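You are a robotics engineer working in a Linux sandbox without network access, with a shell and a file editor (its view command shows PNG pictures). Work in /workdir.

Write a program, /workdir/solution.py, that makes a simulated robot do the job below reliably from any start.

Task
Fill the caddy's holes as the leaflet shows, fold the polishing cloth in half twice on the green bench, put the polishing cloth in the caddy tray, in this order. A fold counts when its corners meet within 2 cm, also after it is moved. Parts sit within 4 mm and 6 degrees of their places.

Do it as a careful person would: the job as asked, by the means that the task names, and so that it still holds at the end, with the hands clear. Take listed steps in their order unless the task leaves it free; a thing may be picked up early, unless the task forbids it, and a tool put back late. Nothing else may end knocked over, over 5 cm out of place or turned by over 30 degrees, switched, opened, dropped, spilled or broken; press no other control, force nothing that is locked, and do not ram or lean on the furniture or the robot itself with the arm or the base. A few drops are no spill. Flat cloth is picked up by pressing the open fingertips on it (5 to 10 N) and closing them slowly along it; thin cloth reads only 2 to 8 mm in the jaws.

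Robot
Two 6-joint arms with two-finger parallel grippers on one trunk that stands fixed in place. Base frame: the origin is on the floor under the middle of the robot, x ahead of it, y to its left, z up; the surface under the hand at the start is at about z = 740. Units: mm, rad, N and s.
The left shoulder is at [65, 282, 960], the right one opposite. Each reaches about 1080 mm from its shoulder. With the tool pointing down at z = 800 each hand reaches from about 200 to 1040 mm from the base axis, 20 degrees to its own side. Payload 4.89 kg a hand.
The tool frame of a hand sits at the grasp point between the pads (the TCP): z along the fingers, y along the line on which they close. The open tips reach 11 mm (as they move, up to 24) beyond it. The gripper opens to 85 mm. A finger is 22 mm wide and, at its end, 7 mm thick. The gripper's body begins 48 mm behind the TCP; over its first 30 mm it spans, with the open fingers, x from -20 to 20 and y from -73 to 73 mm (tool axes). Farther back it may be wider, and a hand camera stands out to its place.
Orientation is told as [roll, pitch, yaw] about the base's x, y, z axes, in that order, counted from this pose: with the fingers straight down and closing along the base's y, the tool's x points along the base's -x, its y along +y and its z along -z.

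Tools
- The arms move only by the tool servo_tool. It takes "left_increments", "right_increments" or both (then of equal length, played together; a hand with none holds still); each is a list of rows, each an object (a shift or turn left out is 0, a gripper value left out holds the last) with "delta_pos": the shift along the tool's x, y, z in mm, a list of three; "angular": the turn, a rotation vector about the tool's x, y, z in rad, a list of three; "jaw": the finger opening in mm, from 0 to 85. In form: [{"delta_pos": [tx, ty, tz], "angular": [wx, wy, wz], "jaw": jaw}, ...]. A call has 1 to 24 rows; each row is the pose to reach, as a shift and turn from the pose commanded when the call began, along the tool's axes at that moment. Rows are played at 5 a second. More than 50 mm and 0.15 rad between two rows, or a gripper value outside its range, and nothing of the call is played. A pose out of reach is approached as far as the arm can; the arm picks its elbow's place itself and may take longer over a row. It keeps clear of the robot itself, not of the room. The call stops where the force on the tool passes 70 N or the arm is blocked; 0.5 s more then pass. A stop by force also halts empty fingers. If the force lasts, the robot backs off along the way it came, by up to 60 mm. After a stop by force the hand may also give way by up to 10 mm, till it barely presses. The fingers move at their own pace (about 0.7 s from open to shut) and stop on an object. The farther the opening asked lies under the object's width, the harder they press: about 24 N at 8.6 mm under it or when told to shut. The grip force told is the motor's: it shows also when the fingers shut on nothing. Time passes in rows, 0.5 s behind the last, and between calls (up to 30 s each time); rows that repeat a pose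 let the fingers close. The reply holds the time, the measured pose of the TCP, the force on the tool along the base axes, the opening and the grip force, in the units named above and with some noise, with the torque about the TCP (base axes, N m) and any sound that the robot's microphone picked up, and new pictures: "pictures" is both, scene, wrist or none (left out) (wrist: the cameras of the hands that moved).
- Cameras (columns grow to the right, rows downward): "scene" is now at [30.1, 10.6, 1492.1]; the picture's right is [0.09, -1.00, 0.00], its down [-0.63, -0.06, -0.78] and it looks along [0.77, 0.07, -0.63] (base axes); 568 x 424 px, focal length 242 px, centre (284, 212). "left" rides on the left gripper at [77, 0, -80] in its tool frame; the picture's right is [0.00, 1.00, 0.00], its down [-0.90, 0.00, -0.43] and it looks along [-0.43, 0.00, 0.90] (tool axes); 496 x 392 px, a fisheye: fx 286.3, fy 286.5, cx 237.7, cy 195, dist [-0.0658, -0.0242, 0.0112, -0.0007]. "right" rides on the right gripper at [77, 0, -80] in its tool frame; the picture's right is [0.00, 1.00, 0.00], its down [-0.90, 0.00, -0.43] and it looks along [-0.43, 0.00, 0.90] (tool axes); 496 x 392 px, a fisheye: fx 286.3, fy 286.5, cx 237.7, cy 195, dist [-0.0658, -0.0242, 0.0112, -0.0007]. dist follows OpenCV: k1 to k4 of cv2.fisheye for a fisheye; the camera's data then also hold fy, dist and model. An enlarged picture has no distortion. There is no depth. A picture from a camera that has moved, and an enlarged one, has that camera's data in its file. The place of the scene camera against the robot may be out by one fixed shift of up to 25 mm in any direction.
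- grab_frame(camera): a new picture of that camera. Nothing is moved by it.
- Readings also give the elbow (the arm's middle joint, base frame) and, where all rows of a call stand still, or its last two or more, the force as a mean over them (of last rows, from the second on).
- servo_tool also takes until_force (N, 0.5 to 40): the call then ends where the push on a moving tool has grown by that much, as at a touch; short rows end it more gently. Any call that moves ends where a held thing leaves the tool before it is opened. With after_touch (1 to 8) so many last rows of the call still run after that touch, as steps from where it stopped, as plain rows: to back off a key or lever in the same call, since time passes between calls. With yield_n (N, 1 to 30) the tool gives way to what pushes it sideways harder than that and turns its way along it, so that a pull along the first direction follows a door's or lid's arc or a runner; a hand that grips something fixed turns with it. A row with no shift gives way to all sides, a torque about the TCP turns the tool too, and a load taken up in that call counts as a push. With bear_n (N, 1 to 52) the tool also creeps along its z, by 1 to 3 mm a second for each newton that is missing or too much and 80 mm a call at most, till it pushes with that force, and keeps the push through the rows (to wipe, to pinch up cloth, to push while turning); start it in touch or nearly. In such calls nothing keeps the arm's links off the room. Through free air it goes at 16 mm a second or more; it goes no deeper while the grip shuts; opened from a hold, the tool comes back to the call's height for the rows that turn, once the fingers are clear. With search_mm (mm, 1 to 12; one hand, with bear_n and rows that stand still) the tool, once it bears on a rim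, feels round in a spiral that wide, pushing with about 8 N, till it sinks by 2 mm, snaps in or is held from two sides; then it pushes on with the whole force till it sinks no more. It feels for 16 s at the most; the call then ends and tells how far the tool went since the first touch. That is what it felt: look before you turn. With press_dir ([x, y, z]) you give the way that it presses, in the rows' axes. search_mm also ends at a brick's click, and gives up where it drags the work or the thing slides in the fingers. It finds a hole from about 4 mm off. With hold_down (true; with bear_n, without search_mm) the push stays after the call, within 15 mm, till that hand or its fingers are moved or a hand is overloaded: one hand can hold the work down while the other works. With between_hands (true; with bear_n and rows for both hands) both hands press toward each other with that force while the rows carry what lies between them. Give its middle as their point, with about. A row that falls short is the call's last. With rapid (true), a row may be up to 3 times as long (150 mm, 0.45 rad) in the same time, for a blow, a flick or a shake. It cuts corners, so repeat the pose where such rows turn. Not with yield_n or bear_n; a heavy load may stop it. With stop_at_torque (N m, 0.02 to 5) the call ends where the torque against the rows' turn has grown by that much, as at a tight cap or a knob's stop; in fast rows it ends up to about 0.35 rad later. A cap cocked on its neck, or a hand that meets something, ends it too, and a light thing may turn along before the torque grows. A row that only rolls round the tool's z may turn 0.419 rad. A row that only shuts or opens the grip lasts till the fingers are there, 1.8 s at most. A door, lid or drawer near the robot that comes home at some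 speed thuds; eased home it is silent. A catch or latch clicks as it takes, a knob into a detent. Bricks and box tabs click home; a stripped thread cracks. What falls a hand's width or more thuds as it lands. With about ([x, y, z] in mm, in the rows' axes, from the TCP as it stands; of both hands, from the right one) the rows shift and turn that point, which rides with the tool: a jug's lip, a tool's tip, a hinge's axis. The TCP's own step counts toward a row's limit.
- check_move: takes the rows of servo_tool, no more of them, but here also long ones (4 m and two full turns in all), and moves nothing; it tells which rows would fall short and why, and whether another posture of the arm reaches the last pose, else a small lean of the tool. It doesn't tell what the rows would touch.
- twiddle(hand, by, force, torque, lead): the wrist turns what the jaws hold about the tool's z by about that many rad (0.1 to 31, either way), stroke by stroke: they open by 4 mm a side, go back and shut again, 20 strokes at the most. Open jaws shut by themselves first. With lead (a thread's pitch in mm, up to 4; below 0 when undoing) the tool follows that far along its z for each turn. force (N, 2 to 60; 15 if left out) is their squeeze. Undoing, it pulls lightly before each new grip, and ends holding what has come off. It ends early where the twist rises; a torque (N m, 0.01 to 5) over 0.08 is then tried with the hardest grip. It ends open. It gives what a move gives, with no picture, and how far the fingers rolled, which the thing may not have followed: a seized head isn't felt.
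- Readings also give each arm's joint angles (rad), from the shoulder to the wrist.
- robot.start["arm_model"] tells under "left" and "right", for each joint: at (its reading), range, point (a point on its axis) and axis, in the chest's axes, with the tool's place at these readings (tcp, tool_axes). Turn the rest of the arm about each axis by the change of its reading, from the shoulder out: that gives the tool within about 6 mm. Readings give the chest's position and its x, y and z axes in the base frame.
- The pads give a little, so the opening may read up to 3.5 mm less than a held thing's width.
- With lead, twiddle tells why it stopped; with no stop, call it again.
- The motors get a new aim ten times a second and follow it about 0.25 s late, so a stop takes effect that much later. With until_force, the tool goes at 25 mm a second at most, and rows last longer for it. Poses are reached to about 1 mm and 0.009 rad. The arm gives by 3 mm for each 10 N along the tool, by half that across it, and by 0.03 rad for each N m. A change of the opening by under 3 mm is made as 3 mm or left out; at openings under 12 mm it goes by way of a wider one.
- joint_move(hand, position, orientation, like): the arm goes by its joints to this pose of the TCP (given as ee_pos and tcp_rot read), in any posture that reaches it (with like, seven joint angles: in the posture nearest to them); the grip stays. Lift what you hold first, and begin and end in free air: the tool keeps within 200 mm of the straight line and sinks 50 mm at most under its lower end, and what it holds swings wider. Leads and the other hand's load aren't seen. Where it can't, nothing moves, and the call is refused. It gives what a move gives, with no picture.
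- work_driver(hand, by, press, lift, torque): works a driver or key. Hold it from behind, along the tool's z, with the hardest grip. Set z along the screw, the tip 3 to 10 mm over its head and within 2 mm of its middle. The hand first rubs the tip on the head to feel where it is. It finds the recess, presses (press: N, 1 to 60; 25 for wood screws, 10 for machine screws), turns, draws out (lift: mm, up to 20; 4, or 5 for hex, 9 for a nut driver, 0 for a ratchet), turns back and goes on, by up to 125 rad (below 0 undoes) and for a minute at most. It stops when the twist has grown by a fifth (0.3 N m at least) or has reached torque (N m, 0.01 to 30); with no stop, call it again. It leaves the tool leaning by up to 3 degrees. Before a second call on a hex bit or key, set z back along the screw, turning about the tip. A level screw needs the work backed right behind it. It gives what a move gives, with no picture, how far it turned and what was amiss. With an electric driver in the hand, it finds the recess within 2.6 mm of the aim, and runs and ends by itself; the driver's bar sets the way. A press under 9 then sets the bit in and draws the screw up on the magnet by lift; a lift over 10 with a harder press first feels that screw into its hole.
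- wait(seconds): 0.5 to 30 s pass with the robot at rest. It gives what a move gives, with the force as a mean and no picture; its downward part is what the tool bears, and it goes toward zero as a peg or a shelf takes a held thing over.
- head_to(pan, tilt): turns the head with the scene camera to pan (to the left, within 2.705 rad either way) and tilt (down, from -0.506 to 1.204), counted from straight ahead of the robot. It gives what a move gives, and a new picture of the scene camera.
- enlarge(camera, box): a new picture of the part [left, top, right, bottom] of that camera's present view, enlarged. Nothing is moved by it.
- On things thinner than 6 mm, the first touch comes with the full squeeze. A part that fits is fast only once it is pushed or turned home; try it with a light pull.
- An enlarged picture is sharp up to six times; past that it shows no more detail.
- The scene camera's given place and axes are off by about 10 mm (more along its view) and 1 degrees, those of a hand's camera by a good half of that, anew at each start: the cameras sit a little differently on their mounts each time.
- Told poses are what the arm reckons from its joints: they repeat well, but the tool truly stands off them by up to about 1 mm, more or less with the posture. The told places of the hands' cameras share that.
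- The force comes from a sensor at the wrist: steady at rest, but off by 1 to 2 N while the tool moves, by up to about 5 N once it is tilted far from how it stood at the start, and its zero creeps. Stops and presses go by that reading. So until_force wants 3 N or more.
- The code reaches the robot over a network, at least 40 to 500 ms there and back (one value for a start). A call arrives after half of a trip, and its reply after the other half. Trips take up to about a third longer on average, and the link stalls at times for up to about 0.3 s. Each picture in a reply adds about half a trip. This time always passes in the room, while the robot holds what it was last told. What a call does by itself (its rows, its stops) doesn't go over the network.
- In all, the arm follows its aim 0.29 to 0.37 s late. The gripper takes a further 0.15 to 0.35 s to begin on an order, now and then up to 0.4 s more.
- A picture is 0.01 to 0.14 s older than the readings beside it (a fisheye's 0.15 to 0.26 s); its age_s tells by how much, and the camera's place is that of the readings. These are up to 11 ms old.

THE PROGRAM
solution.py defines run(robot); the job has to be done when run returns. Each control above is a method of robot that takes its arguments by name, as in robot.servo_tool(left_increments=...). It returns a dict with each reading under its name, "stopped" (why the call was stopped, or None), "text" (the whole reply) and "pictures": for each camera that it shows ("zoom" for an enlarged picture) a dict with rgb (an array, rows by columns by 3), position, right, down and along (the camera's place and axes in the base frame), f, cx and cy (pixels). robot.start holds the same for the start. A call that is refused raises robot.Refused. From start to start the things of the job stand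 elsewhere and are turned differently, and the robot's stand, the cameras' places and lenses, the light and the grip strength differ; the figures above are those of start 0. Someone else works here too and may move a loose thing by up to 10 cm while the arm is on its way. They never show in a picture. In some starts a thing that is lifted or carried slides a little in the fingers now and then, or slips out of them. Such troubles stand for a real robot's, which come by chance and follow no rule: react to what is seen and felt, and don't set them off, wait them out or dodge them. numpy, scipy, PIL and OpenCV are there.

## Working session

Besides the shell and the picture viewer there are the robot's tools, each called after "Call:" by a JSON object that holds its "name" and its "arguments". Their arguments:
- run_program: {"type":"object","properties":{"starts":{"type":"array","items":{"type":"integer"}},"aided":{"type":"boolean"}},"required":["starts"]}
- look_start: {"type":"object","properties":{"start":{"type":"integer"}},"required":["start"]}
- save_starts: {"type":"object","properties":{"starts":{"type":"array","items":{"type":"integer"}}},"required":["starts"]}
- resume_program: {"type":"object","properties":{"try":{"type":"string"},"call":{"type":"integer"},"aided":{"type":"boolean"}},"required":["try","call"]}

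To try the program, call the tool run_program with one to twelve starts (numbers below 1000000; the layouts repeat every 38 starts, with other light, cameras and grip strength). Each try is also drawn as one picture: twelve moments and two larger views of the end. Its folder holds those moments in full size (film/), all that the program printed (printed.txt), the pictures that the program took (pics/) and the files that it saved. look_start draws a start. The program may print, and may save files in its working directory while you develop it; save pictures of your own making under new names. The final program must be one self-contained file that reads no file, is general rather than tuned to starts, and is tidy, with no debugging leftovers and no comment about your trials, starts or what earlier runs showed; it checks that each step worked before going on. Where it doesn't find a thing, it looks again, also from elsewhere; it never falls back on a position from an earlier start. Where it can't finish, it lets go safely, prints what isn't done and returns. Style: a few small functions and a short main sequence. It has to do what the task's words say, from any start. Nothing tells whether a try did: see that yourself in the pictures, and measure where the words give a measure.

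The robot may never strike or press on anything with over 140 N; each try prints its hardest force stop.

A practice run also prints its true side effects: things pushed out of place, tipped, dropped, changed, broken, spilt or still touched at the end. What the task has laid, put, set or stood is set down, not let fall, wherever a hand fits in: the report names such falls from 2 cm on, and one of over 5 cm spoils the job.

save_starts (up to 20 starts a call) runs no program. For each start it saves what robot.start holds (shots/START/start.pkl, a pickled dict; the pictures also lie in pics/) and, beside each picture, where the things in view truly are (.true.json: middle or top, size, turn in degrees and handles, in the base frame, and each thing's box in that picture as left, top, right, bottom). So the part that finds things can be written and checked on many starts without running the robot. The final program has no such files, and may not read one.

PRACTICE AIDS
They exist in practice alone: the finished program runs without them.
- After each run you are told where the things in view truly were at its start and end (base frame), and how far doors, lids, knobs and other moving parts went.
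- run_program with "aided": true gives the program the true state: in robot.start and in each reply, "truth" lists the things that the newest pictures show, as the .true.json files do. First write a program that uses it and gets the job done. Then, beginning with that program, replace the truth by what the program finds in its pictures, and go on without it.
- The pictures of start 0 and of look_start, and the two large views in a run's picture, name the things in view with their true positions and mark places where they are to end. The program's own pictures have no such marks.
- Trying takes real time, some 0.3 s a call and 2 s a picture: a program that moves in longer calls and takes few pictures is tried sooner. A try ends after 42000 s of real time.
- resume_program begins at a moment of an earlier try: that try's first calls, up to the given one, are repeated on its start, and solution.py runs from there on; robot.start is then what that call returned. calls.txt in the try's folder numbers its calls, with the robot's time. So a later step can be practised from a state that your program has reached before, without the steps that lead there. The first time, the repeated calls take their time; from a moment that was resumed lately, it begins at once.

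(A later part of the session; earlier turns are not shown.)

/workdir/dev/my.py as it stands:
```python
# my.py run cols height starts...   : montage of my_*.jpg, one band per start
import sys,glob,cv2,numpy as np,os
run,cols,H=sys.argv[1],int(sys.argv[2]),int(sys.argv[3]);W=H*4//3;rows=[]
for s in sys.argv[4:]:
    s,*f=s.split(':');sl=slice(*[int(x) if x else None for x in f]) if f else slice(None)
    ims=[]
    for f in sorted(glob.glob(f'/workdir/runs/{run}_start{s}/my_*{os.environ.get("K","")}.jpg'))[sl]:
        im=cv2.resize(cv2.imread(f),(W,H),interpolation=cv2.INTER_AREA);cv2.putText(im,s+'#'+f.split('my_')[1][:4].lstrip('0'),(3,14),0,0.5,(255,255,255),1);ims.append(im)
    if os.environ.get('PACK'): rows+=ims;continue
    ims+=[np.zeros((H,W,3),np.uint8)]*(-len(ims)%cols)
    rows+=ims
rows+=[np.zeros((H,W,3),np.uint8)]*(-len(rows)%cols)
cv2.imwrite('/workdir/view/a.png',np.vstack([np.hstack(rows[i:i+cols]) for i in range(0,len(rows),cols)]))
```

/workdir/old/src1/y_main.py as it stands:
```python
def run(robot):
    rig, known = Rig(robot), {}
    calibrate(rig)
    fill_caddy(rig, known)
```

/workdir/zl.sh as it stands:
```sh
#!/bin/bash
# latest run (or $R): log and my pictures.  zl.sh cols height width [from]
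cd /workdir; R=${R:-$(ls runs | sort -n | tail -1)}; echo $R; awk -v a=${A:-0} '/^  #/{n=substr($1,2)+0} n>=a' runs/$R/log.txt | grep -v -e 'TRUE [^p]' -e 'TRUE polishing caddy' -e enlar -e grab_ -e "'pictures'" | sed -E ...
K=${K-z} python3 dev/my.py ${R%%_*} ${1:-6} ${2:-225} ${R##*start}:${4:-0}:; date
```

```bash
cd /workdir && A=8 ./zl.sh 4 300 170 1
```

```text
041_start6
  #8 L6 [649 234 765] a-47 w29 
   T [[904,-10,749],[635,-41,741],[640,246,741],[908,189,756]]
  #9 L14 [650 234 765] a-47 F[0.2 0.2 6.7] w1.5 {'bear_n': 7}
   T [[904,-10,749],[632,-36,741],[640,246,746],[906,194,756]]
  #10 R15 [667 -8.8 851] a45 w18 
CLOSE [636 -40] (634,-36) d2 off[  2. 271.]
  #12 R6 [642 -27 766] a45 w30 
   T [[904,-10,749],[631,-36,741],[640,246,746],[906,194,756]]
  #13 R14 [643 -27 765] a45 F[0.1 1.9 6.4] w0.0 {'bear_n': 7}
   T [[898,-23,750],[630,-40,740],[640,246,746],[906,195,756]]
  #14 R6 [646 -23 764] a45 w36 
   T [[898,-23,750],[626,-38,741],[640,246,746],[906,195,755]]
  #15 R16 [646 -22 765] a44 F[0.5 1.7 6.9] w2.0 {'bear_n': 7}
   T [[893,-31,751],[629,-39,749],[640,246,746],[906,195,755]]
DOUBTS {'left': 0.0,'right': (2.4423002843745536)} ['left','right']
  #16 L12 [567 229 1087] a-45 w1.5 R12 [569 -15 1087] a45 w2.0 
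   T [[576,-51,822],[553,-29,1060],[556,241,1069],[630,225,817]]
   T [[574,-49,821],[553,-29,1060],[556,241,1069],[629,228,818]]
   T [[574,-50,821],[553,-29,1060],[556,241,1069],[618,230,816]]
  #19 L2 [566 233 1087] a-45 F[-0.1 -0.2 0.0] w1.5 R2 [570 -19 1087] a45 F[-0.2 0.7 0.4] w2.0 {'until_force': 3}
   T [[577,-51,821],[554,-33,1060],[556,245,1068],[606,232,813]]
SPAN 275 False
  #20 L24 [674 237 999] a-75 w1.5 R24 [550 17 1000] a15 w2.0 
   T [[514,0,737],[529,15,972],[670,252,980],[664,248,741]]
  #21 L11 [687 228 858] a-75 w1.5 R11 [562 8.9 858] a15 w2.0 
   T [[514,-3,743],[541,7,830],[683,244,839],[664,249,741]]
   T [[514,-3,743],[541,7,830],[683,243,839],[664,249,741]]
CLOSE [646 268] (663,247) d0 off[ 2. 20.]
CLOSE [505.   23] (519,-2) d3 off[ 5. 24.]
FREE [ 25.  131   2. ] [  24 -156    2. ] 275
  #24 L24 [599 274 998] a-75 w1.5 R24 [476 54 1000] a15 w2.0 
   T [[462,18,733],[456,52,972],[596,290,980],[582,281,741]]
  #25 L14 [676 230 857] a-75 w1.5 R14 [552 10 858] a15 w2.0 
   T [[508,-6,737],[532,8,830],[672,246,838],[652,248,741]]
   T [[508,-6,737],[532,8,830],[672,246,839],[652,248,741]]
CLOSE [634 268] (652,246) d0 off[ 2. 20.]
CLOSE [493  23] (512,-5) d5 off[ 4. 24.]
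FREE [ 25 130   2. ] [  30 -157.     2. ] 275
  #28 L4 [681 214 802] a-74 w1.5 R4 [559 -11 803] a16 w2.0 
   T [[508,-6,738],[539,-14,775],[678,229,783],[652,248,741]]
   T [[508,-6,737],[539,-13,775],[678,229,784],[652,248,741]]
CLOSE [650 244. ] (652,247) d0 off[ 1. 32.]
CLOSE [513  -3.3] (511,-7) d1 off[ 3. 29.]
FREE [ -0.4 144   2. ] [  -0.4 -145    2. ] 275
  #30 L4 [650 231 772] a-74 w1.5 R4 [527 4.3 773] a16 w2.0 
   T [[502,-3,730],[508,1,745],[647,247,753],[653,248,741]]
  #31 L2 [650 231 772] a-74 w17 R2 [527 4.4 773] a16 w18 
   T [[501,0,732],[508,2,736],[638,247,747],[653,248,741]]
  #32 L8 [650 231 907] a-74 w17 R8 [528 3.2 909] a16 w18 
   T [[501,0,733],[506,6,733],[638,247,747],[653,248,741]]
  #34 L13 [686 69 1171] [  0   8 -18] w17 R13 [538 -520 1117] a0 w18 
SHEET 0.44 (639,243) d5 (765,185) d17 (511,3) d28
  #36 L9 [553 5.8 852] a18 w17 R9 [539 -520 1119] a0 w18 
CLOSE [510  -6.8] (502,-1) d0 off[2. 8.]
FRONT 528 537
  #38 L24 [455 4.7 748] [ 52   0 -90] w54 
  #39 L6 [505 3.0 756] [ 52   0 -90] w54 
  #41 L5 [505 3.1 758] [ 52   0 -90] w2.4 
   T [[515,0,750],[519,9,748],[637,248,746],[653,248,741]]
  #42 R15 [593 -9.0 852] a83 w18 
CLOSE [587 -54] (590,-53) d104 off[92. 94.]
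  #44 R6 [591 -41 766] a85 w29 
  #45 R14 [591 -41 767] a85 F[-1.4 1.6 7.3] w7.7 {'bear_n': 7}
   T [[515,0,750],[519,9,748],[639,247,745],[656,247,741]]
  #46 L12 [562 152 1082] [  52    0 -150] w2.4 R12 [564 68 1089] a45 w1.5 
   T [[565,143,1074],[575,144,1071],[619,234,828],[621,211,810]]
   T [[565,143,1074],[575,144,1071],[620,231,827],[621,209,810]]
  #48 L24 [601 110 897] [  52    0 -120] w2.4 R24 [647 38 907] a75 w1.5 
   T [[609,103,890],[616,109,887],[520,165,691],[506,120,685]]
  #49 L4 [551 81 850] [  52    0 -120] w2.4 R4 [595 8.9 859] a75 w1.5 
   T [[558,74,843],[566,80,840],[520,165,691],[506,120,685]]
CLOSE [505.   59] (530,18) d37 off[62. 71.]
CLOSE [555 -28] (528,7) d3 off[74. 83.]
FREE [0.9 2.5 2. ] [-6.6 -6.7  2. ] 93
  #52 L24 [568 103 930] [  52    0 -120] w2.4 R24 [614 31 939] a75 w1.5 
   T [[575,96,923],[583,102,920],[530,176,683],[513,135,671]]
  #53 L7 [529 80 851] [  52    0 -120] w2.4 R7 [575 9.5 860] a75 w1.5 
   T [[536,73,844],[544,79,841],[530,176,667],[510,134,658]]
   T [[536,73,844],[544,79,841],[530,176,667],[511,134,658]]
CLOSE [484  59]
CRASH Traceback (most recent call last):
  File "solution.py",line 1198,in run
    try: _run(spy)
         ~~~~^^^^^
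  File "solution.py",line 1159,in run
    stack = fold_twice(rig,site)
  File "solution.py",line 1104,in fold_twice
    ends = fold(rig,site,span,np.pi / 6,site.right + 75)
  File "solution.py",line 1083,in fold
    free,frame = free_end(rig,site,aim,span,60)
                  ~~~~~~~~^^^^^^^^^^^^^^^^^^^^^^^^^^
  File "solution.py",line 1067,in free_end
    free = {hand: corner_near(view,site,frame.at((0,SIDE[hand] * (span / 2 + 4),0)),within)
                  ~~~~~~~~~~~^^^^^^^^^^^^^^^^^^^^^^^^^^^^^^^^^^^^^^^^^^^^^^^^^^^^^^^^^^^^^^^^^^^
  File "solution.py",line 845,in corner_near
    raise Trouble("a corner of the cloth is not where it should be")
<run_path>.Trouble: a corner of the cloth is not where it should be
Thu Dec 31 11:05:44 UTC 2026
```

View /workdir/view/a.png

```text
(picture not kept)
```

```bash
cd /workdir && ls && wc -l src/* && cat src/g_cloth.py src/y_main.py
```

```text
__pycache__
build.sh
dev
last.sh
old
pics
runs
shots
solution.py
src
start0
view
zl.sh
   62 src/a_head.py
   55 src/b_models.py
  128 src/c_view.py
   66 src/d_calib.py
   20 src/e1.py
   22 src/e2.py
  148 src/e_rig.py
   70 src/exp_base.py
  301 src/f_parts.py
  377 src/g_cloth.py
    4 src/x1.py
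   19 src/x_base.py
    8 src/y_main.py
   72 src/z_dev.py
 1352 total
# ---------------------------------------------------------------- seeing the cloth

CLOTH = 297.0  # its side
OPENING, INSET = 30.0, 12.0  # of the jaws before a pinch, and its distance from the corner
OVERHANG = 30.0  # of a stack of corners that is to be taken by its faces
YAWS = np.radians([-45, 45])  # of two hands that hold the ends of an edge

Corner = namedtuple("Corner", "p inward doubt")
Sheet = namedtuple("Sheet", "outline corners cover")  # cover: the share of the whole cloth's area
Site = namedtuple("Site", "front right points")  # the free part of the bench, and the caddy


def find_site(scene):
    """The bench's front edge, and how near to the caddy a hand may work."""
    _, labels, stats, _ = cv2.connectedComponentsWithStats(tidy(scene.bare | scene.cloth, 7))
    top = labels == 1 + stats[1:, cv2.CC_STAT_AREA].argmax()
    front = np.median([MAP_POINTS[column.argmax(), 0, 0] for column in top.T if column.sum() > 60])
    points = obstacles(scene._replace(cloth=0 * scene.cloth))
    right = (points[:, 1] + np.where(points[:, 2] > BENCH + 70, 110, 50)).max()
    return Site(front + 7, max(right, -90), points)


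def corners_of(outline):
    """The pointed places of an outline. The less one is like a flat corner of the cloth, the more doubt."""
    def angle(span):
        a, b = (np.roll(outline, k, 0) - outline for k in (span, -span))
        return np.degrees(np.arctan2(np.cross(b, a)[:, 2], (a * b).sum(1))) % 360

    near, middle, far = angle(10), angle(25), angle(45)
    corners = []
    for i in np.argsort(near + middle):
        if middle[i] < 145 and all(norm(outline[i] - other.p) > 30 for other in corners):
            doubt = (max(near[i] - 104, 0) + max(middle[i] - 98, 0) + 0.5 * max(far[i] - 96, 0)
                     + 0.3 * max(85 - middle[i], 0))
            inward = unit(outline.take([i - 35, i - 20, i + 20, i + 35], 0, mode="wrap").mean(0) - outline[i])
            corners.append(Corner(outline[i], inward, doubt))
    return corners


def sheet_in(view, centre, site):
    """The cloth as this picture shows it over the bench around centre."""
    cells = 330
    over_bench = centre[0] + np.arange(-cells, cells + 1)[:, None] > site.front + 5
    yellow = colours(view.plan(centre, cells, 1.0), np.where(over_bench, 0.2, 0.4))[1]
    contours = cv2.findContours(tidy(yellow, 3), cv2.RETR_EXTERNAL, cv2.CHAIN_APPROX_NONE)[0]
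    contour = max(contours, key=cv2.contourArea, default=None)
    if contour is None or cv2.contourArea(contour) < 2000:
        raise Trouble("the cloth is not to be seen")
    points = gaussian_filter1d(contour[:, 0, ::-1] - float(cells), 1.5, axis=0, mode="wrap")
    arc = np.r_[0, np.cumsum(norm(np.diff(points, axis=0), axis=1))]
    outline = centre + np.stack([np.interp(np.arange(arc[-1]), arc, c) for c in (*points.T, 0 * arc)], 1)
    return Sheet(outline, corners_of(outline), cv2.contourArea(contour) / CLOTH ** 2)


def lookout(hand, target):
    """A pose from which the hand's camera sees all round the target, as squarely as the arm allows."""
    yaw = arm_plane(hand, tool(target))[0]
    for tilt in np.arange(0, 0.9, 0.05):
        pose = tool(target, yaw, 0.2 - tilt)
        pose = Pose(pose.at((26, 0, -430)), pose.R)
        if reaches(hand, pose):
            break
    return pose


def see_cloth(rig, site, hand, centre):
    """Looks down on the cloth, and again from elsewhere unless it lies around centre."""
    for _ in range(3):
        centre = xyz(centre, BENCH + 2)
        rig.move({**aside(rig), hand: [lookout(hand, centre)]})
        sheet = sheet_in(rig.view(hand), centre, site)
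        SHEET(rig, sheet)
        before, centre = centre, (sheet.outline.min(0) + sheet.outline.max(0)) / 2
        if norm(centre - before) < 100:
            break
    return sheet


def corner_near(view, site, point, within):
    """The corner that the picture shows at the point."""
    sheet = sheet_in(view, xyz(point, BENCH + 2), site)
    near = [corner for corner in sheet.corners if norm((corner.p - point)[:2]) < within]
    CLOSE(view, point, near)
    if not near:
        raise Trouble("a corner of the cloth is not where it should be")
    return min(near, key=lambda corner: corner.doubt + norm(corner.p - point))


# ---------------------------------------------------------------- handling the cloth
# A held corner has a frame at its tip, with x along its bisector; rig.grips has it in the hand's frame.

def holders(rig):
    return [hand for hand in HANDS if 0.7 < rig.width(hand) < 14]


def aside(rig):
    """Routes that take the empty hands out of the way."""
    return {hand: [parked(hand)] for hand in HANDS if hand not in holders(rig)}


def frame_of(corner):
    return Pose(corner.p, turn(heading(corner.inward)))


def pinch_pose(corner, inset=INSET):
    """The hand's pose for pinching up a corner, closing across it."""
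    return tool(xyz(corner.p + inset * corner.inward, BENCH + 3 + tips(OPENING)), heading(corner.inward))


def can_pinch(site, hand, corner):
    pose = pinch_pose(corner)
    return (reaches(hand, pose.shifted(20 * UP)) and pose.p[0] > site.front + 16
            and clearance(hand, pose, OPENING, site.points) > 4)


def close_look(rig, site, hand, corner):
    """Brings the hand's camera right over a corner. Gives the picture and the corner as it shows."""
    pose = pinch_pose(corner, 45)
    rig.move({**{other: route * 2 for other, route in aside(rig).items()},
              hand: [leaned(hand, pose.shifted(z * UP)) for z in (170, 85)]})
    view = rig.view(hand)
    return view, corner_near(view, site, corner.p, 25)


def pinch(rig, site, hand, corner):
    """Presses the open fingertips on a corner and closes them slowly; deeper, if that misses."""
    _, corner = close_look(rig, site, hand, corner)
    for more in (0, 6, 12):
        pose = pinch_pose(corner, INSET + more)
        rig.move({hand: [pose.shifted(40 * UP), pose]}, 20, jaw=OPENING + more)
        for _ in range(5):
            closing = [{"jaw": float(w)} for w in np.arange(rig.width(hand) - 4, 3, -4)] + [{"jaw": 0}] * 4
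            if not rig.rows({hand: [{}] * 4 + closing}, bear_n=7)["stopped"]:
                break
        if hand in holders(rig):
            rig.grips[hand] = relative(rig.pose(hand), frame_of(corner))
            return corner
    raise Trouble("the fingers have missed the cloth")


def clamp(rig, site, hand, corner):
    """Takes a stack of corners that juts out over the bench's edge by its faces."""
    view, corner = close_look(rig, site, hand, corner)
    bare = tidy(colours(view.plan(np.array([site.front, corner.p[1], BENCH]), 120, 1.0))[0], 5)[100:140]
    front = site.front - 20 + np.median([column.argmax() for column in bare.T if column[-1]] or [20])
    LOG('FRONT',front,site.front)
    if front - corner.p[0] < 18:
        raise Trouble("the cloth's corners do not jut out")
    R = turn(-0.9, (0, 1, 0)) @ tool(UP, -SIDE[hand] * np.pi / 2).R
    pose = Pose(corner.p + (front - 4 - corner.p[0]) / corner.inward[0] * corner.inward - tips(0) * R[:, 2], R)
    rig.move({hand: [pose.shifted((-50, 0, 90)), pose.shifted((-50, 0, -8))]}, 25, jaw=55)
    rig.move({hand: [pose.shifted((-10, 0, -6)), pose]}, 10)
    ZOOM(rig, corner.p, 70)
    rig.jaws([hand], [40, 25, 12, 0, 0])
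    if hand not in holders(rig):
        raise Trouble("the fingers have missed the cloth")
    rig.grips[hand] = relative(rig.pose(hand), frame_of(corner))


def release(rig, hands):
    if hands:
        rig.jaws(hands, [18, 18])
        rig.move({hand: [leaned(hand, Pose(rig.pose(hand).at((0, 0, -35)) + z * UP, rig.pose(hand).R))
                         for z in (0, 100)] for hand in hands}, 20)


def held_frames(rig):
    return {hand: joined(rig.pose(hand), rig.grips[hand]) for hand in holders(rig)}


def span_of(frames):
    return norm(frames["left"].p - frames["right"].p)


def abreast(grips, centre, angle, span, yaws=YAWS):
    """Both hands' poses, with the held corners span apart on a line square to the heading angle."""
    across = turn(angle)[:, 1] * span / 2
    return {hand: leaned(hand, holding(Pose(centre + side * across, turn(angle + yaw)), grips[hand]))
            for (hand, side), yaw in zip(SIDE.items(), yaws)}


def together(stops):
    return {hand: [stop[hand] for stop in stops] for hand in stops[0]}


def hoist_route(site, grips, frames, span):
    """The way up from two corners to where the cloth hangs free, on which the hands keep their distance."""
    left, right = frames["left"], frames["right"]
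    line = wrap(heading(left.p - right.p) - np.pi / 2)
    yaws = YAWS + wrap(np.array([heading(frame.R[:, 0]) for frame in (left, right)]) - YAWS) - line
    start = np.r_[(left.p + right.p) / 2 + 110 * UP, line, yaws]
    end = np.r_[site.front + 20, site.right + 165, BENCH + CLOTH + 30, 0, YAWS]
    return [abreast(grips, q[:3], q[3], span, q[4:]) for q in np.linspace(start, end, 5)]


def hang(rig, site, span):
    rig.move(together(hoist_route(site, rig.grips, held_frames(rig), span)), 35)
    ZOOM(rig, (site.front + 20, site.right + 165, BENCH + 170), 190)


def walk(rig, frame, span, way, step=30, **options):
    """Takes the held corners abreast through the (x, z) of a frame."""
    stops = [abreast(rig.grips, frame.at((x, 0, z)), heading(frame.R[:, 0]), span) for x, z in way]
    return rig.move(together(stops), step, **options)


def set_down(rig, site):
    """Lowers the hands that hold cloth to the bench, and lets go."""
    ahead = max([site.front + 150 - rig.pose(hand).p[0] for hand in holders(rig)] + [0])
    if holders(rig):
        rig.move({hand: [Pose(xyz(rig.pose(hand).p + (ahead, 0, 0), BENCH + 50), rig.pose(hand).R)]
                  for hand in holders(rig)}, 30)
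    release(rig, [hand for hand in HANDS if rig.pose(hand).p[2] < BENCH + 100])


# ---------------------------------------------------------------- spreading the cloth

def stretch(rig, site):
    """Hangs the cloth from both hands, nearly a side's length apart if it allows. Gives the span."""
    span = min(span_of(held_frames(rig)) - 10, 345)
    hang(rig, site, span)
    if span > CLOTH - 25:
        return span
    middle = Pose(np.mean([frame.p for frame in held_frames(rig).values()], 0), np.eye(3))
    taut = walk(rig, middle, CLOTH - 22, [(0, 0)], 2, until_force=3)
    LOG('SPAN',span_of(held_frames(rig)),taut)
    return span_of(held_frames(rig)) - 12 * taut


def lay_by_two(rig, site, span):
    """Lowers the cloth before the bench and draws it up over the edge, so that its lowest corners trail."""
    frame = Pose(np.array([site.front, site.right + max(span / 2, 140), BENCH]), np.eye(3))
    end = 50 + (CLOTH if span < 330 else 205)
    walk(rig, frame, span, ((-80, CLOTH + 20), (-80, 150), (end - 145, 150), (end - 5, 10)))


def lay_by_one(rig, site, hand):
    """Hangs the cloth from one hand, so that it falls open, and trails it across the bench."""
    middle = np.array([site.front + 160, site.right + 220, BENCH + tips(0)])
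    way = [rig.pose(hand).shifted(150 * UP)]
    way += [tool(middle + (k * 110, k * 180 * SIDE[hand], z), -SIDE[hand] * np.pi / 2)
            for k, z in ((-1, 430), (-0.6, 350), (0.8, 50), (1, 10))]
    rig.move(aside(rig))
    rig.move({hand: [leaned(hand, stop) for stop in way]}, 35)


def open_edge(sheet, site):
    """The two near corners, by hand, if the cloth lies open."""
    edges = [(np.inf, None)]
    for a, b in itertools.permutations(sheet.corners, 2):
        ahead = unit(np.cross(a.p - b.p, UP))
        if (abs(norm(a.p - b.p) - CLOTH + 12) < 25 and ahead[0] > 0.6 and ((sheet.outline - a.p) @ ahead).min() > -25
                and can_pinch(site, "left", a) and can_pinch(site, "right", b)):
            edges.append((a.doubt + b.doubt, {"left": a, "right": b}))
    doubt, edge = min(edges, key=lambda edge: edge[0])
    return edge if doubt < 90 and sheet.cover > 0.62 else None


def next_corner(rig, site, sheet, hand):
    """The corner for the free hand that is likeliest to be a true one: a sharp one that has trailed."""
    for corner in sorted(sheet.corners, key=lambda corner: corner.doubt + 0.5 * corner.p[0]):
        if can_pinch(site, hand, corner):
            if not holders(rig):
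                return corner
            frames = {**held_frames(rig), hand: frame_of(corner)}
            grips = {**rig.grips, hand: relative(pinch_pose(corner), frames[hand])}
            stops = [{**{other: rig.pose(other) for other in HANDS}, hand: pose}
                     for pose in (pinch_pose(corner), pinch_pose(corner, 45).shifted(85 * UP))]
            stops += hoist_route(site, grips, frames, span_of(frames) - 10)
            if min(apart(stop, OPENING) for stop in stops) > 12:
                return corner
    return None


def spread(rig, site):
    """Works hand over hand, each time keeping the surer corner and taking the one that trails,
    till the cloth lies open. Ends holding it up by one edge, and gives the span."""
    doubts = {}
    for _ in range(9):
        hand = "right" if "left" in holders(rig) else "left"
        sheet = see_cloth(rig, site, hand, (site.front + 170, site.right + 190))
        if edge := open_edge(sheet, site):
            release(rig, holders(rig))
            doubts = {hand: pinch(rig, site, hand, corner).doubt for hand, corner in edge.items()}
        elif corner := next_corner(rig, site, sheet, hand):
            doubts[hand] = pinch(rig, site, hand, corner).doubt
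        LOG('DOUBTS',doubts,holders(rig))
        if len(holders(rig)) == 2:
            span = stretch(rig, site)
            if edge and span > CLOTH - 32:
                return span
            lay_by_two(rig, site, span)
            keeper, loser = sorted(HANDS, key=doubts.get)
            doubts[keeper] += 20
            release(rig, [loser])
        elif holders(rig):
            lay_by_one(rig, site, *holders(rig))
        else:
            raise Trouble("no corner of the cloth can be reached")
    raise Trouble("the cloth does not come to lie open")


# ---------------------------------------------------------------- folding the cloth

def free_end(rig, site, frame, span, within):
    """The two corners of the laid end, by hand, and the frame that lies between them."""
    free = {hand: corner_near(view, site, frame.at((0, SIDE[hand] * (span / 2 + 4), 0)), within)
            for hand, view in zip(HANDS, rig.views(HANDS))}
    LOG('FREE',*[frame.local(c.p) for c in free.values()],span)
    edge = free["left"].p - free["right"].p
    return free, Pose(xyz(free["right"].p + edge / 2, BENCH), turn(heading(edge) - np.pi / 2))


def fold(rig, site, span, angle, y):
    """Lays the hanging cloth half down along the heading angle, with one corner jutting out over the
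    bench's edge, and brings the held corners back onto the free ones. Gives these."""
    slant = abs(np.sin(angle)) * span / 2
    aim = Pose(np.array([site.front - OVERHANG + slant, y, BENCH]), turn(angle))
    back = -30 - 2.3 * slant
    for _ in range(3):
        walk(rig, aim, span, ((back, CLOTH + 25), (back, CLOTH - 60), (30, CLOTH - 60), (120, 143), (88, 141), (45, 95)), 25)
        ZOOM(rig, aim.at((60, 0, 20)), 150)
        free, frame = free_end(rig, site, aim, span, 60)
        miss = site.front - OVERHANG - min(corner.p[0] for corner in free.values())
        if abs(miss) < 8:
            break
        aim = aim.shifted((miss, 0, 0))
    walk(rig, frame, span + 3, [(32, 40)], 15)
    free, frame = free_end(rig, site, frame, span, 25)
    walk(rig, frame, span + 6, [(12, 22), (-3, 10)], 15)
    release(rig, HANDS)
    ZOOM(rig, frame.at((60, 0, 0)), 130)
    return free


def fold_twice(rig, site):
    ends = fold(rig, site, spread(rig, site), -np.pi / 6, site.right + 205)
    sheet = see_cloth(rig, site, "left", ends["right"].p + (140, 90, 0))
    crease = ends["right"].p + np.cross(ends["left"].p - ends["right"].p, UP) / 2
    clamp(rig, site, "left", ends["right"])
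    pinch(rig, site, "right", min(sheet.corners, key=lambda corner: norm(corner.p - crease)))
    span = span_of(held_frames(rig)) - 8
    hang(rig, site, span)
    ends = fold(rig, site, span, np.pi / 6, site.right + 75)
    see_cloth(rig, site, "left", ends["left"].p + (100, -25, 0))
    return ends["left"]


def tray_route(site, caddy, grip):
    """The right hand's way of trailing the folded cloth along that diagonal of the tray which suits best."""
    options = []
    for angle, skew, steeper in itertools.product((45, 135, 225, 315), (0, -12, 12), (0, 0.2, 0.4, 0.55)):
        frame = joined(caddy, Pose(np.array(TRAY), turn(np.radians(angle + skew))))
        way = [holding(Pose(frame.at((x, 0, z)), frame.R), grip) for x, z in ((75, 240), (85, 195), (0, 110), (-105, 12))]
        way = [spun(pose, steeper, frame.R[:, 1], (0, 0, tips(0))) for pose in way]
        route = [leaned("right", pose) for pose in way]
        gap = min(clearance("right", pose, 18, site.points) for pose in route)
        options.append((max(12 - gap, 0) + 5 * steeper + abs(skew) / 8 + twist("right", route[-1])
                        + 20 * sum(not reaches("right", pose) for pose in route + way[-1:]), route, angle, skew, steeper, gap))
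    LOG('TRAY',*[(round(o[0],1),*o[2:]) for o in sorted(options, key=lambda o: o[0])[:1]])
    return min(options, key=lambda option: option[0])[1]


def stow(rig, site, caddy, stack):
    """Takes the folded cloth by its four corners and lays it in the tray."""
    clamp(rig, site, "right", stack)
    route = tray_route(site, caddy, rig.grips["right"])
    here = rig.pose("right")
    lift = [here.shifted(x * stack.inward + z * UP) for x, z in ((0, 30), (100, 180), (100, 340))]
    rig.move({"right": [leaned("right", pose) for pose in lift + [route[0].shifted(100 * UP)]]}, 35)
    ZOOM(rig, route[0].p, 160)
    rig.move({"right": route}, 20)
    release(rig, ["right"])
    ZOOM(rig, caddy.at(TRAY), 110)
    see_cloth(rig, site, "right", caddy.at(TRAY))


def run(robot):
    rig, known = Rig(robot), {}
    calibrate(rig)
    scene = fill_caddy(rig, known)
    site = find_site(scene)
    LOG('SITE',*site[:2]);_pickle.dump((tuple(site),tuple(scene.places[CADDY.name])),open('site.pkl','wb'))
    stack = fold_twice(rig, site)
    stow(rig, site, scene.places[CADDY.name], stack)
```

```bash
cd /workdir && cat src/a_head.py src/b_models.py src/c_view.py
```

```text
"""Packs the polishing kit: four parts go into the caddy's holes, then the cloth is spread,
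folded twice and laid in the tray. Lengths are in mm, angles in rad, in the base frame."""
import itertools
from collections import namedtuple

import cv2
import numpy as np
from scipy.ndimage import gaussian_filter1d
from scipy.optimize import least_squares
from scipy.spatial.transform import Rotation

BENCH = 740.0
HANDS = ("left", "right")
SIDE = {"left": 1, "right": -1}
UP = np.array([0.0, 0.0, 1.0])
norm = np.linalg.norm


class Trouble(Exception):
    """A step did not work."""


# ---------------------------------------------------------------- geometry

class Pose(namedtuple("Pose", "p R")):
    """A position and a rotation matrix."""

    def at(self, points):
        return np.asarray(points, float) @ self.R.T + self.p

    def local(self, points):
        return (points - self.p) @ self.R

    def shifted(self, by):
        return Pose(self.p + by, self.R)


def turn(angle, axis=UP):
    return Rotation.from_rotvec(angle * np.asarray(axis, float)).as_matrix()


def xyz(point, z=0.0):
    return np.array([point[0], point[1], z], float)


def unit(v):
    return v / (norm(v, axis=-1, keepdims=True) + 1e-9)


def heading(v):
    return np.arctan2(v[1], v[0])


def wrap(angle):
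    return (angle + np.pi) % (2 * np.pi) - np.pi


def tool(point, yaw=0.0, pitch=0.0):
    """A hand's pose. With no yaw and pitch the fingers point down and close along y."""
    return Pose(np.array(point, float), turn(yaw) @ turn(np.pi + pitch, (0, 1, 0)))


# ---------------------------------------------------------------- what the things look like
# A shape is a list of convex pieces, each with its colour; its origin is the middle of its foot.

GREEN, WOOD = (70, 110, 85), (205, 175, 140)


def ring(radius, z, x=0.0, y=0.0):
    a = np.linspace(0, 2 * np.pi, 48, endpoint=False)
    return np.c_[x + radius * np.cos(a), y + radius * np.sin(a), np.full(len(a), z)]


def oblong(length, width, z, x=0.0, y=0.0):
    return np.array([[x + i * length / 2, y + j * width / 2, z]
                     for i, j in ((-1, -1), (1, -1), (1, 1), (-1, 1))])


def lathe(*bands):
    """A round shape from bands (lower z, its radius, upper z, its radius, colour)."""
    return [(np.r_[ring(r0, z0), ring(r1, z1)], colour) for z0, r0, z1, r1, colour in bands]


def caddy_shape():
    """The outer box, the tray's floor, the rims, the rack and the rack's four holes."""
    shade = (120, 95, 68)
    pieces = [(np.r_[oblong(220, 303, 0), oblong(220, 303, RIM)], shade),
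              (oblong(204, 209, FLOOR, y=TRAY[1]), (175, 155, 115)),
              (oblong(220, 8, RIM, y=-147.5), WOOD), (oblong(220, 86, RIM, y=RACK), WOOD)]
    pieces += [(oblong(8, 303, RIM, x), WOOD) for x in (-106, 106)]
    pieces += [(ring(radius, RIM, x, RACK), shade) for radius, x in ((23, -79), (15, -31), (28, 24))]
    return pieces + [(oblong(38, 72, RIM, 83, RACK), shade)]


RIM, FLOOR, RACK, TRAY = 28.0, 6.0, 108.5, (0.0, -39.0, 6.0)

# period: the turn after which a thing looks the same again (0 if it is round); width: between
# the jaws; grip: the height at which it is held; hole: its place along the caddy's rack.
Thing = namedtuple("Thing", "name period width grip hole shape")
CADDY = Thing("caddy", 2 * np.pi, None, None, None, caddy_shape())
PARTS = (  # in the leaflet's order
    Thing("shellac bottle", 0, 44, 76, -79, lathe(
        (0, 22, 28, 22, (50, 75, 45)), (28, 22, 67.5, 22, (200, 195, 175)),
        (67.5, 22, 75, 22, (85, 50, 22)), (75, 22, 90, 10, (100, 55, 20)),
        (100.5, 12.5, 116, 12.5, (35, 35, 38)))),
    Thing("oil dropper", 0, 28, 62, -31, lathe(
        (0, 14, 61.5, 14, (180, 185, 185)), (61.5, 14, 72, 8, (190, 195, 195)),
        (71.5, 8.5, 83.5, 8.5, (150, 35, 35)), (83.5, 3.5, 102, 2, (140, 28, 28)))),
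    Thing("beeswax jar", 0, 56, 50, 24, lathe(
        (0, 27, 11.5, 27, (140, 150, 140)), (11.5, 27, 41.5, 27, (28, 65, 45)),
        (41.5, 28, 52.5, 28, (100, 85, 25)), (52.5, 28, 54, 26.5, (165, 125, 35)))),
    Thing("cork block", np.pi, 70, 43, 83, [
        (np.r_[oblong(36, 70, 0), oblong(36, 70, 45)], (135, 90, 52)),
        (oblong(36, 70, 45), (195, 140, 88))]),
)


# ---------------------------------------------------------------- pictures

class View:
    """A picture and its camera, whose pose is corrected by a shift and a turn of its mount."""

    def __init__(self, picture, mount=np.zeros(6)):
        self.picture, self.rgb = picture, picture["rgb"]
        told = np.array([picture["right"], picture["down"], picture["along"]])
        self.eye = picture["position"] + mount[:3] @ told
        self.axes = turn(1.0, mount[3:]) @ told

    def pixels(self, points):
        x, y, z = np.moveaxis((points - self.eye) @ self.axes.T, -1, 0)
        lens = self.picture
        if lens.get("model") == "fisheye":
            r = np.hypot(x, y) + 1e-9
            angle = np.arctan2(r, z)
            scale = angle * np.polyval([*lens["dist"][::-1], 1], angle ** 2) / r
        else:
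            scale = 1 / np.maximum(z, 1.0)
        return np.stack([lens["cx"] + lens["f"] * x * scale,
                         lens["cy"] + lens.get("fy", lens["f"]) * y * scale], -1)

    def plan(self, centre, cells, cell, image=None):
        """The picture cast onto the level plane around centre; rows run along x, columns along y."""
        image = self.rgb if image is None else image
        coarser = cell * self.picture["f"] / norm(centre - self.eye)
        if coarser > 1.3:
            image = cv2.GaussianBlur(image, None, 0.4 * coarser)
        x, y = np.mgrid[-cells:cells + 1, -cells:cells + 1] * cell
        where = self.pixels(centre + np.dstack([x, y, 0 * x])).astype(np.float32)
        return cv2.remap(image, where, None, cv2.INTER_LINEAR)

    def cast(self, points, z):
        """Where the lines of sight through the points meet the level z."""
        rays = points - self.eye
        return self.eye + rays * (z - self.eye[2]) / np.minimum(rays[..., 2:], -1.0)


def draw(view, shape, pose, centre, cell, ground):
    """What View.plan would show around centre if the shape stood at this pose."""
    pieces = [(view.cast(pose.at(points), centre[2]) - centre, colour) for points, colour in shape]
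    if (view.eye - centre) @ pose.R[:, 2] < 0:
        pieces.reverse()
    cells = int(max(np.abs(points).max() for points, _ in pieces) / cell) + 6
    size = 2 * cells + 1
    image = np.full((3 * size, 3 * size, 3), ground, np.uint8)
    for points, colour in pieces:
        corners = np.round(((points[:, 1::-1] / cell + cells) * 3 + 1) * 16).astype(np.int32)
        cv2.fillConvexPoly(image, cv2.convexHull(corners), colour, shift=4)
    return cv2.resize(image, (size, size), interpolation=cv2.INTER_AREA)


def edges(image):
    """Colour gradients, about 1 long at any clear edge whatever the light."""
    level = cv2.GaussianBlur(np.log(image.astype(np.float32) + 15), None, 1.0)
    level -= 0.6 * level.mean(2, keepdims=True)
    slopes = [cv2.Sobel(level, -1, i, 1 - i, scale=0.125) for i in (0, 1)]
    size = np.sqrt((slopes[0] ** 2 + slopes[1] ** 2).sum(2, keepdims=True) + 0.04 ** 2)
    return [slope / size for slope in slopes]


def summit(before, best, after):
    """The offset of a parabola's top from the middle one of three values."""
    return np.clip(0.5 * (after - before) / max(2 * best - before - after, 1e-6), -1, 1)


def match(view, shape, pose, reach, cell, ground=GREEN):
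    """Slides the shape by up to reach to where its edges fit best: (fit from 0 to 1, pose)."""
    centre = pose.at(np.mean([points.mean(0) for points, _ in shape], 0) * UP)
    model = edges(draw(view, shape, pose, centre, cell, ground))
    steps = int(reach / cell) + 1
    seen = edges(view.plan(centre, len(model[0]) // 2 + steps, cell))
    shown = view.plan(centre, len(model[0]) // 2, cell, np.ones(view.rgb.shape[:2], np.float32))
    weight = np.square(model).sum((0, 3))
    fit = sum(cv2.matchTemplate(a, b, cv2.TM_CCORR) for a, b in zip(seen, model))
    fit /= max((weight * shown).sum(), 0.6 * weight.sum())
    i, j = np.add(np.unravel_index(fit[1:-1, 1:-1].argmax(), (2 * steps - 1,) * 2), 1)
    best = np.array([i + summit(*fit[i - 1:i + 2, j]), j + summit(*fit[i, j - 1:j + 2])])
    return float(fit[i, j]), pose.shifted(xyz((best - steps) * cell))


def best_fit(fits):
    return max(fits, key=lambda fit: fit[0])


def spun(pose, angle, axis=UP, pivot=(0, 0, 0)):
    """The pose turned about one of its own points."""
    R = turn(angle, axis) @ pose.R
    return Pose(pose.at(pivot) - R @ pivot, R)


def upright(pose):
    return pose.R[2, 2] > 0.9


def refine(view, thing, pose, cells, ground=GREEN):
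    """Fits place and turn on ever finer grids: (fit, pose)."""
    points = np.vstack([points for points, _ in thing.shape])
    middle = (0, 0, points[:, 2].max() / 2)
    for cell in cells:
        if thing.period or not upright(pose):
            step = 1.5 * cell / norm(points - middle, axis=1).max()
            fits = [match(view, thing.shape, spun(pose, k * step, UP, middle), 4 * cell, cell, ground)
                    for k in range(-2, 3)]
            k = 1 + int(np.argmax([fit for fit, _ in fits[1:-1]]))
            rest = summit(*[fit for fit, _ in fits[k - 1:k + 2]])
            pose = spun(fits[k][1], rest * step, UP, middle)
        fit, pose = match(view, thing.shape, pose, 4 * cell, cell, ground)
    return fit, pose


def search(view, thing, centre, reach, stances=(Pose(np.zeros(3), np.eye(3)),)):
    """The best fit of a thing that rests on the bench within reach of centre: (fit, pose)."""
    cell, tile, step = (7, 300, 6) if thing is CADDY else (3, 130, 15)
    count = round(reach / tile)
    fits = []
    for i, j in itertools.product(range(-count, count + 1), repeat=2):
        spot = xyz(centre, BENCH) + (i * tile, j * tile, 0)
        for stance in stances:
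            period = thing.period if upright(stance) else thing.period or 2 * np.pi
            for yaw in np.arange(0, period + 1e-6, np.radians(step)):
                pose = Pose(spot + turn(yaw) @ stance.p, turn(yaw) @ stance.R)
                fits.append(match(view, thing.shape, pose, tile / 2 + cell, cell))
    fits.sort(key=lambda fit: -fit[0])
    return best_fit(refine(view, thing, pose, (cell, cell / 2)) for _, pose in fits[:6])
```

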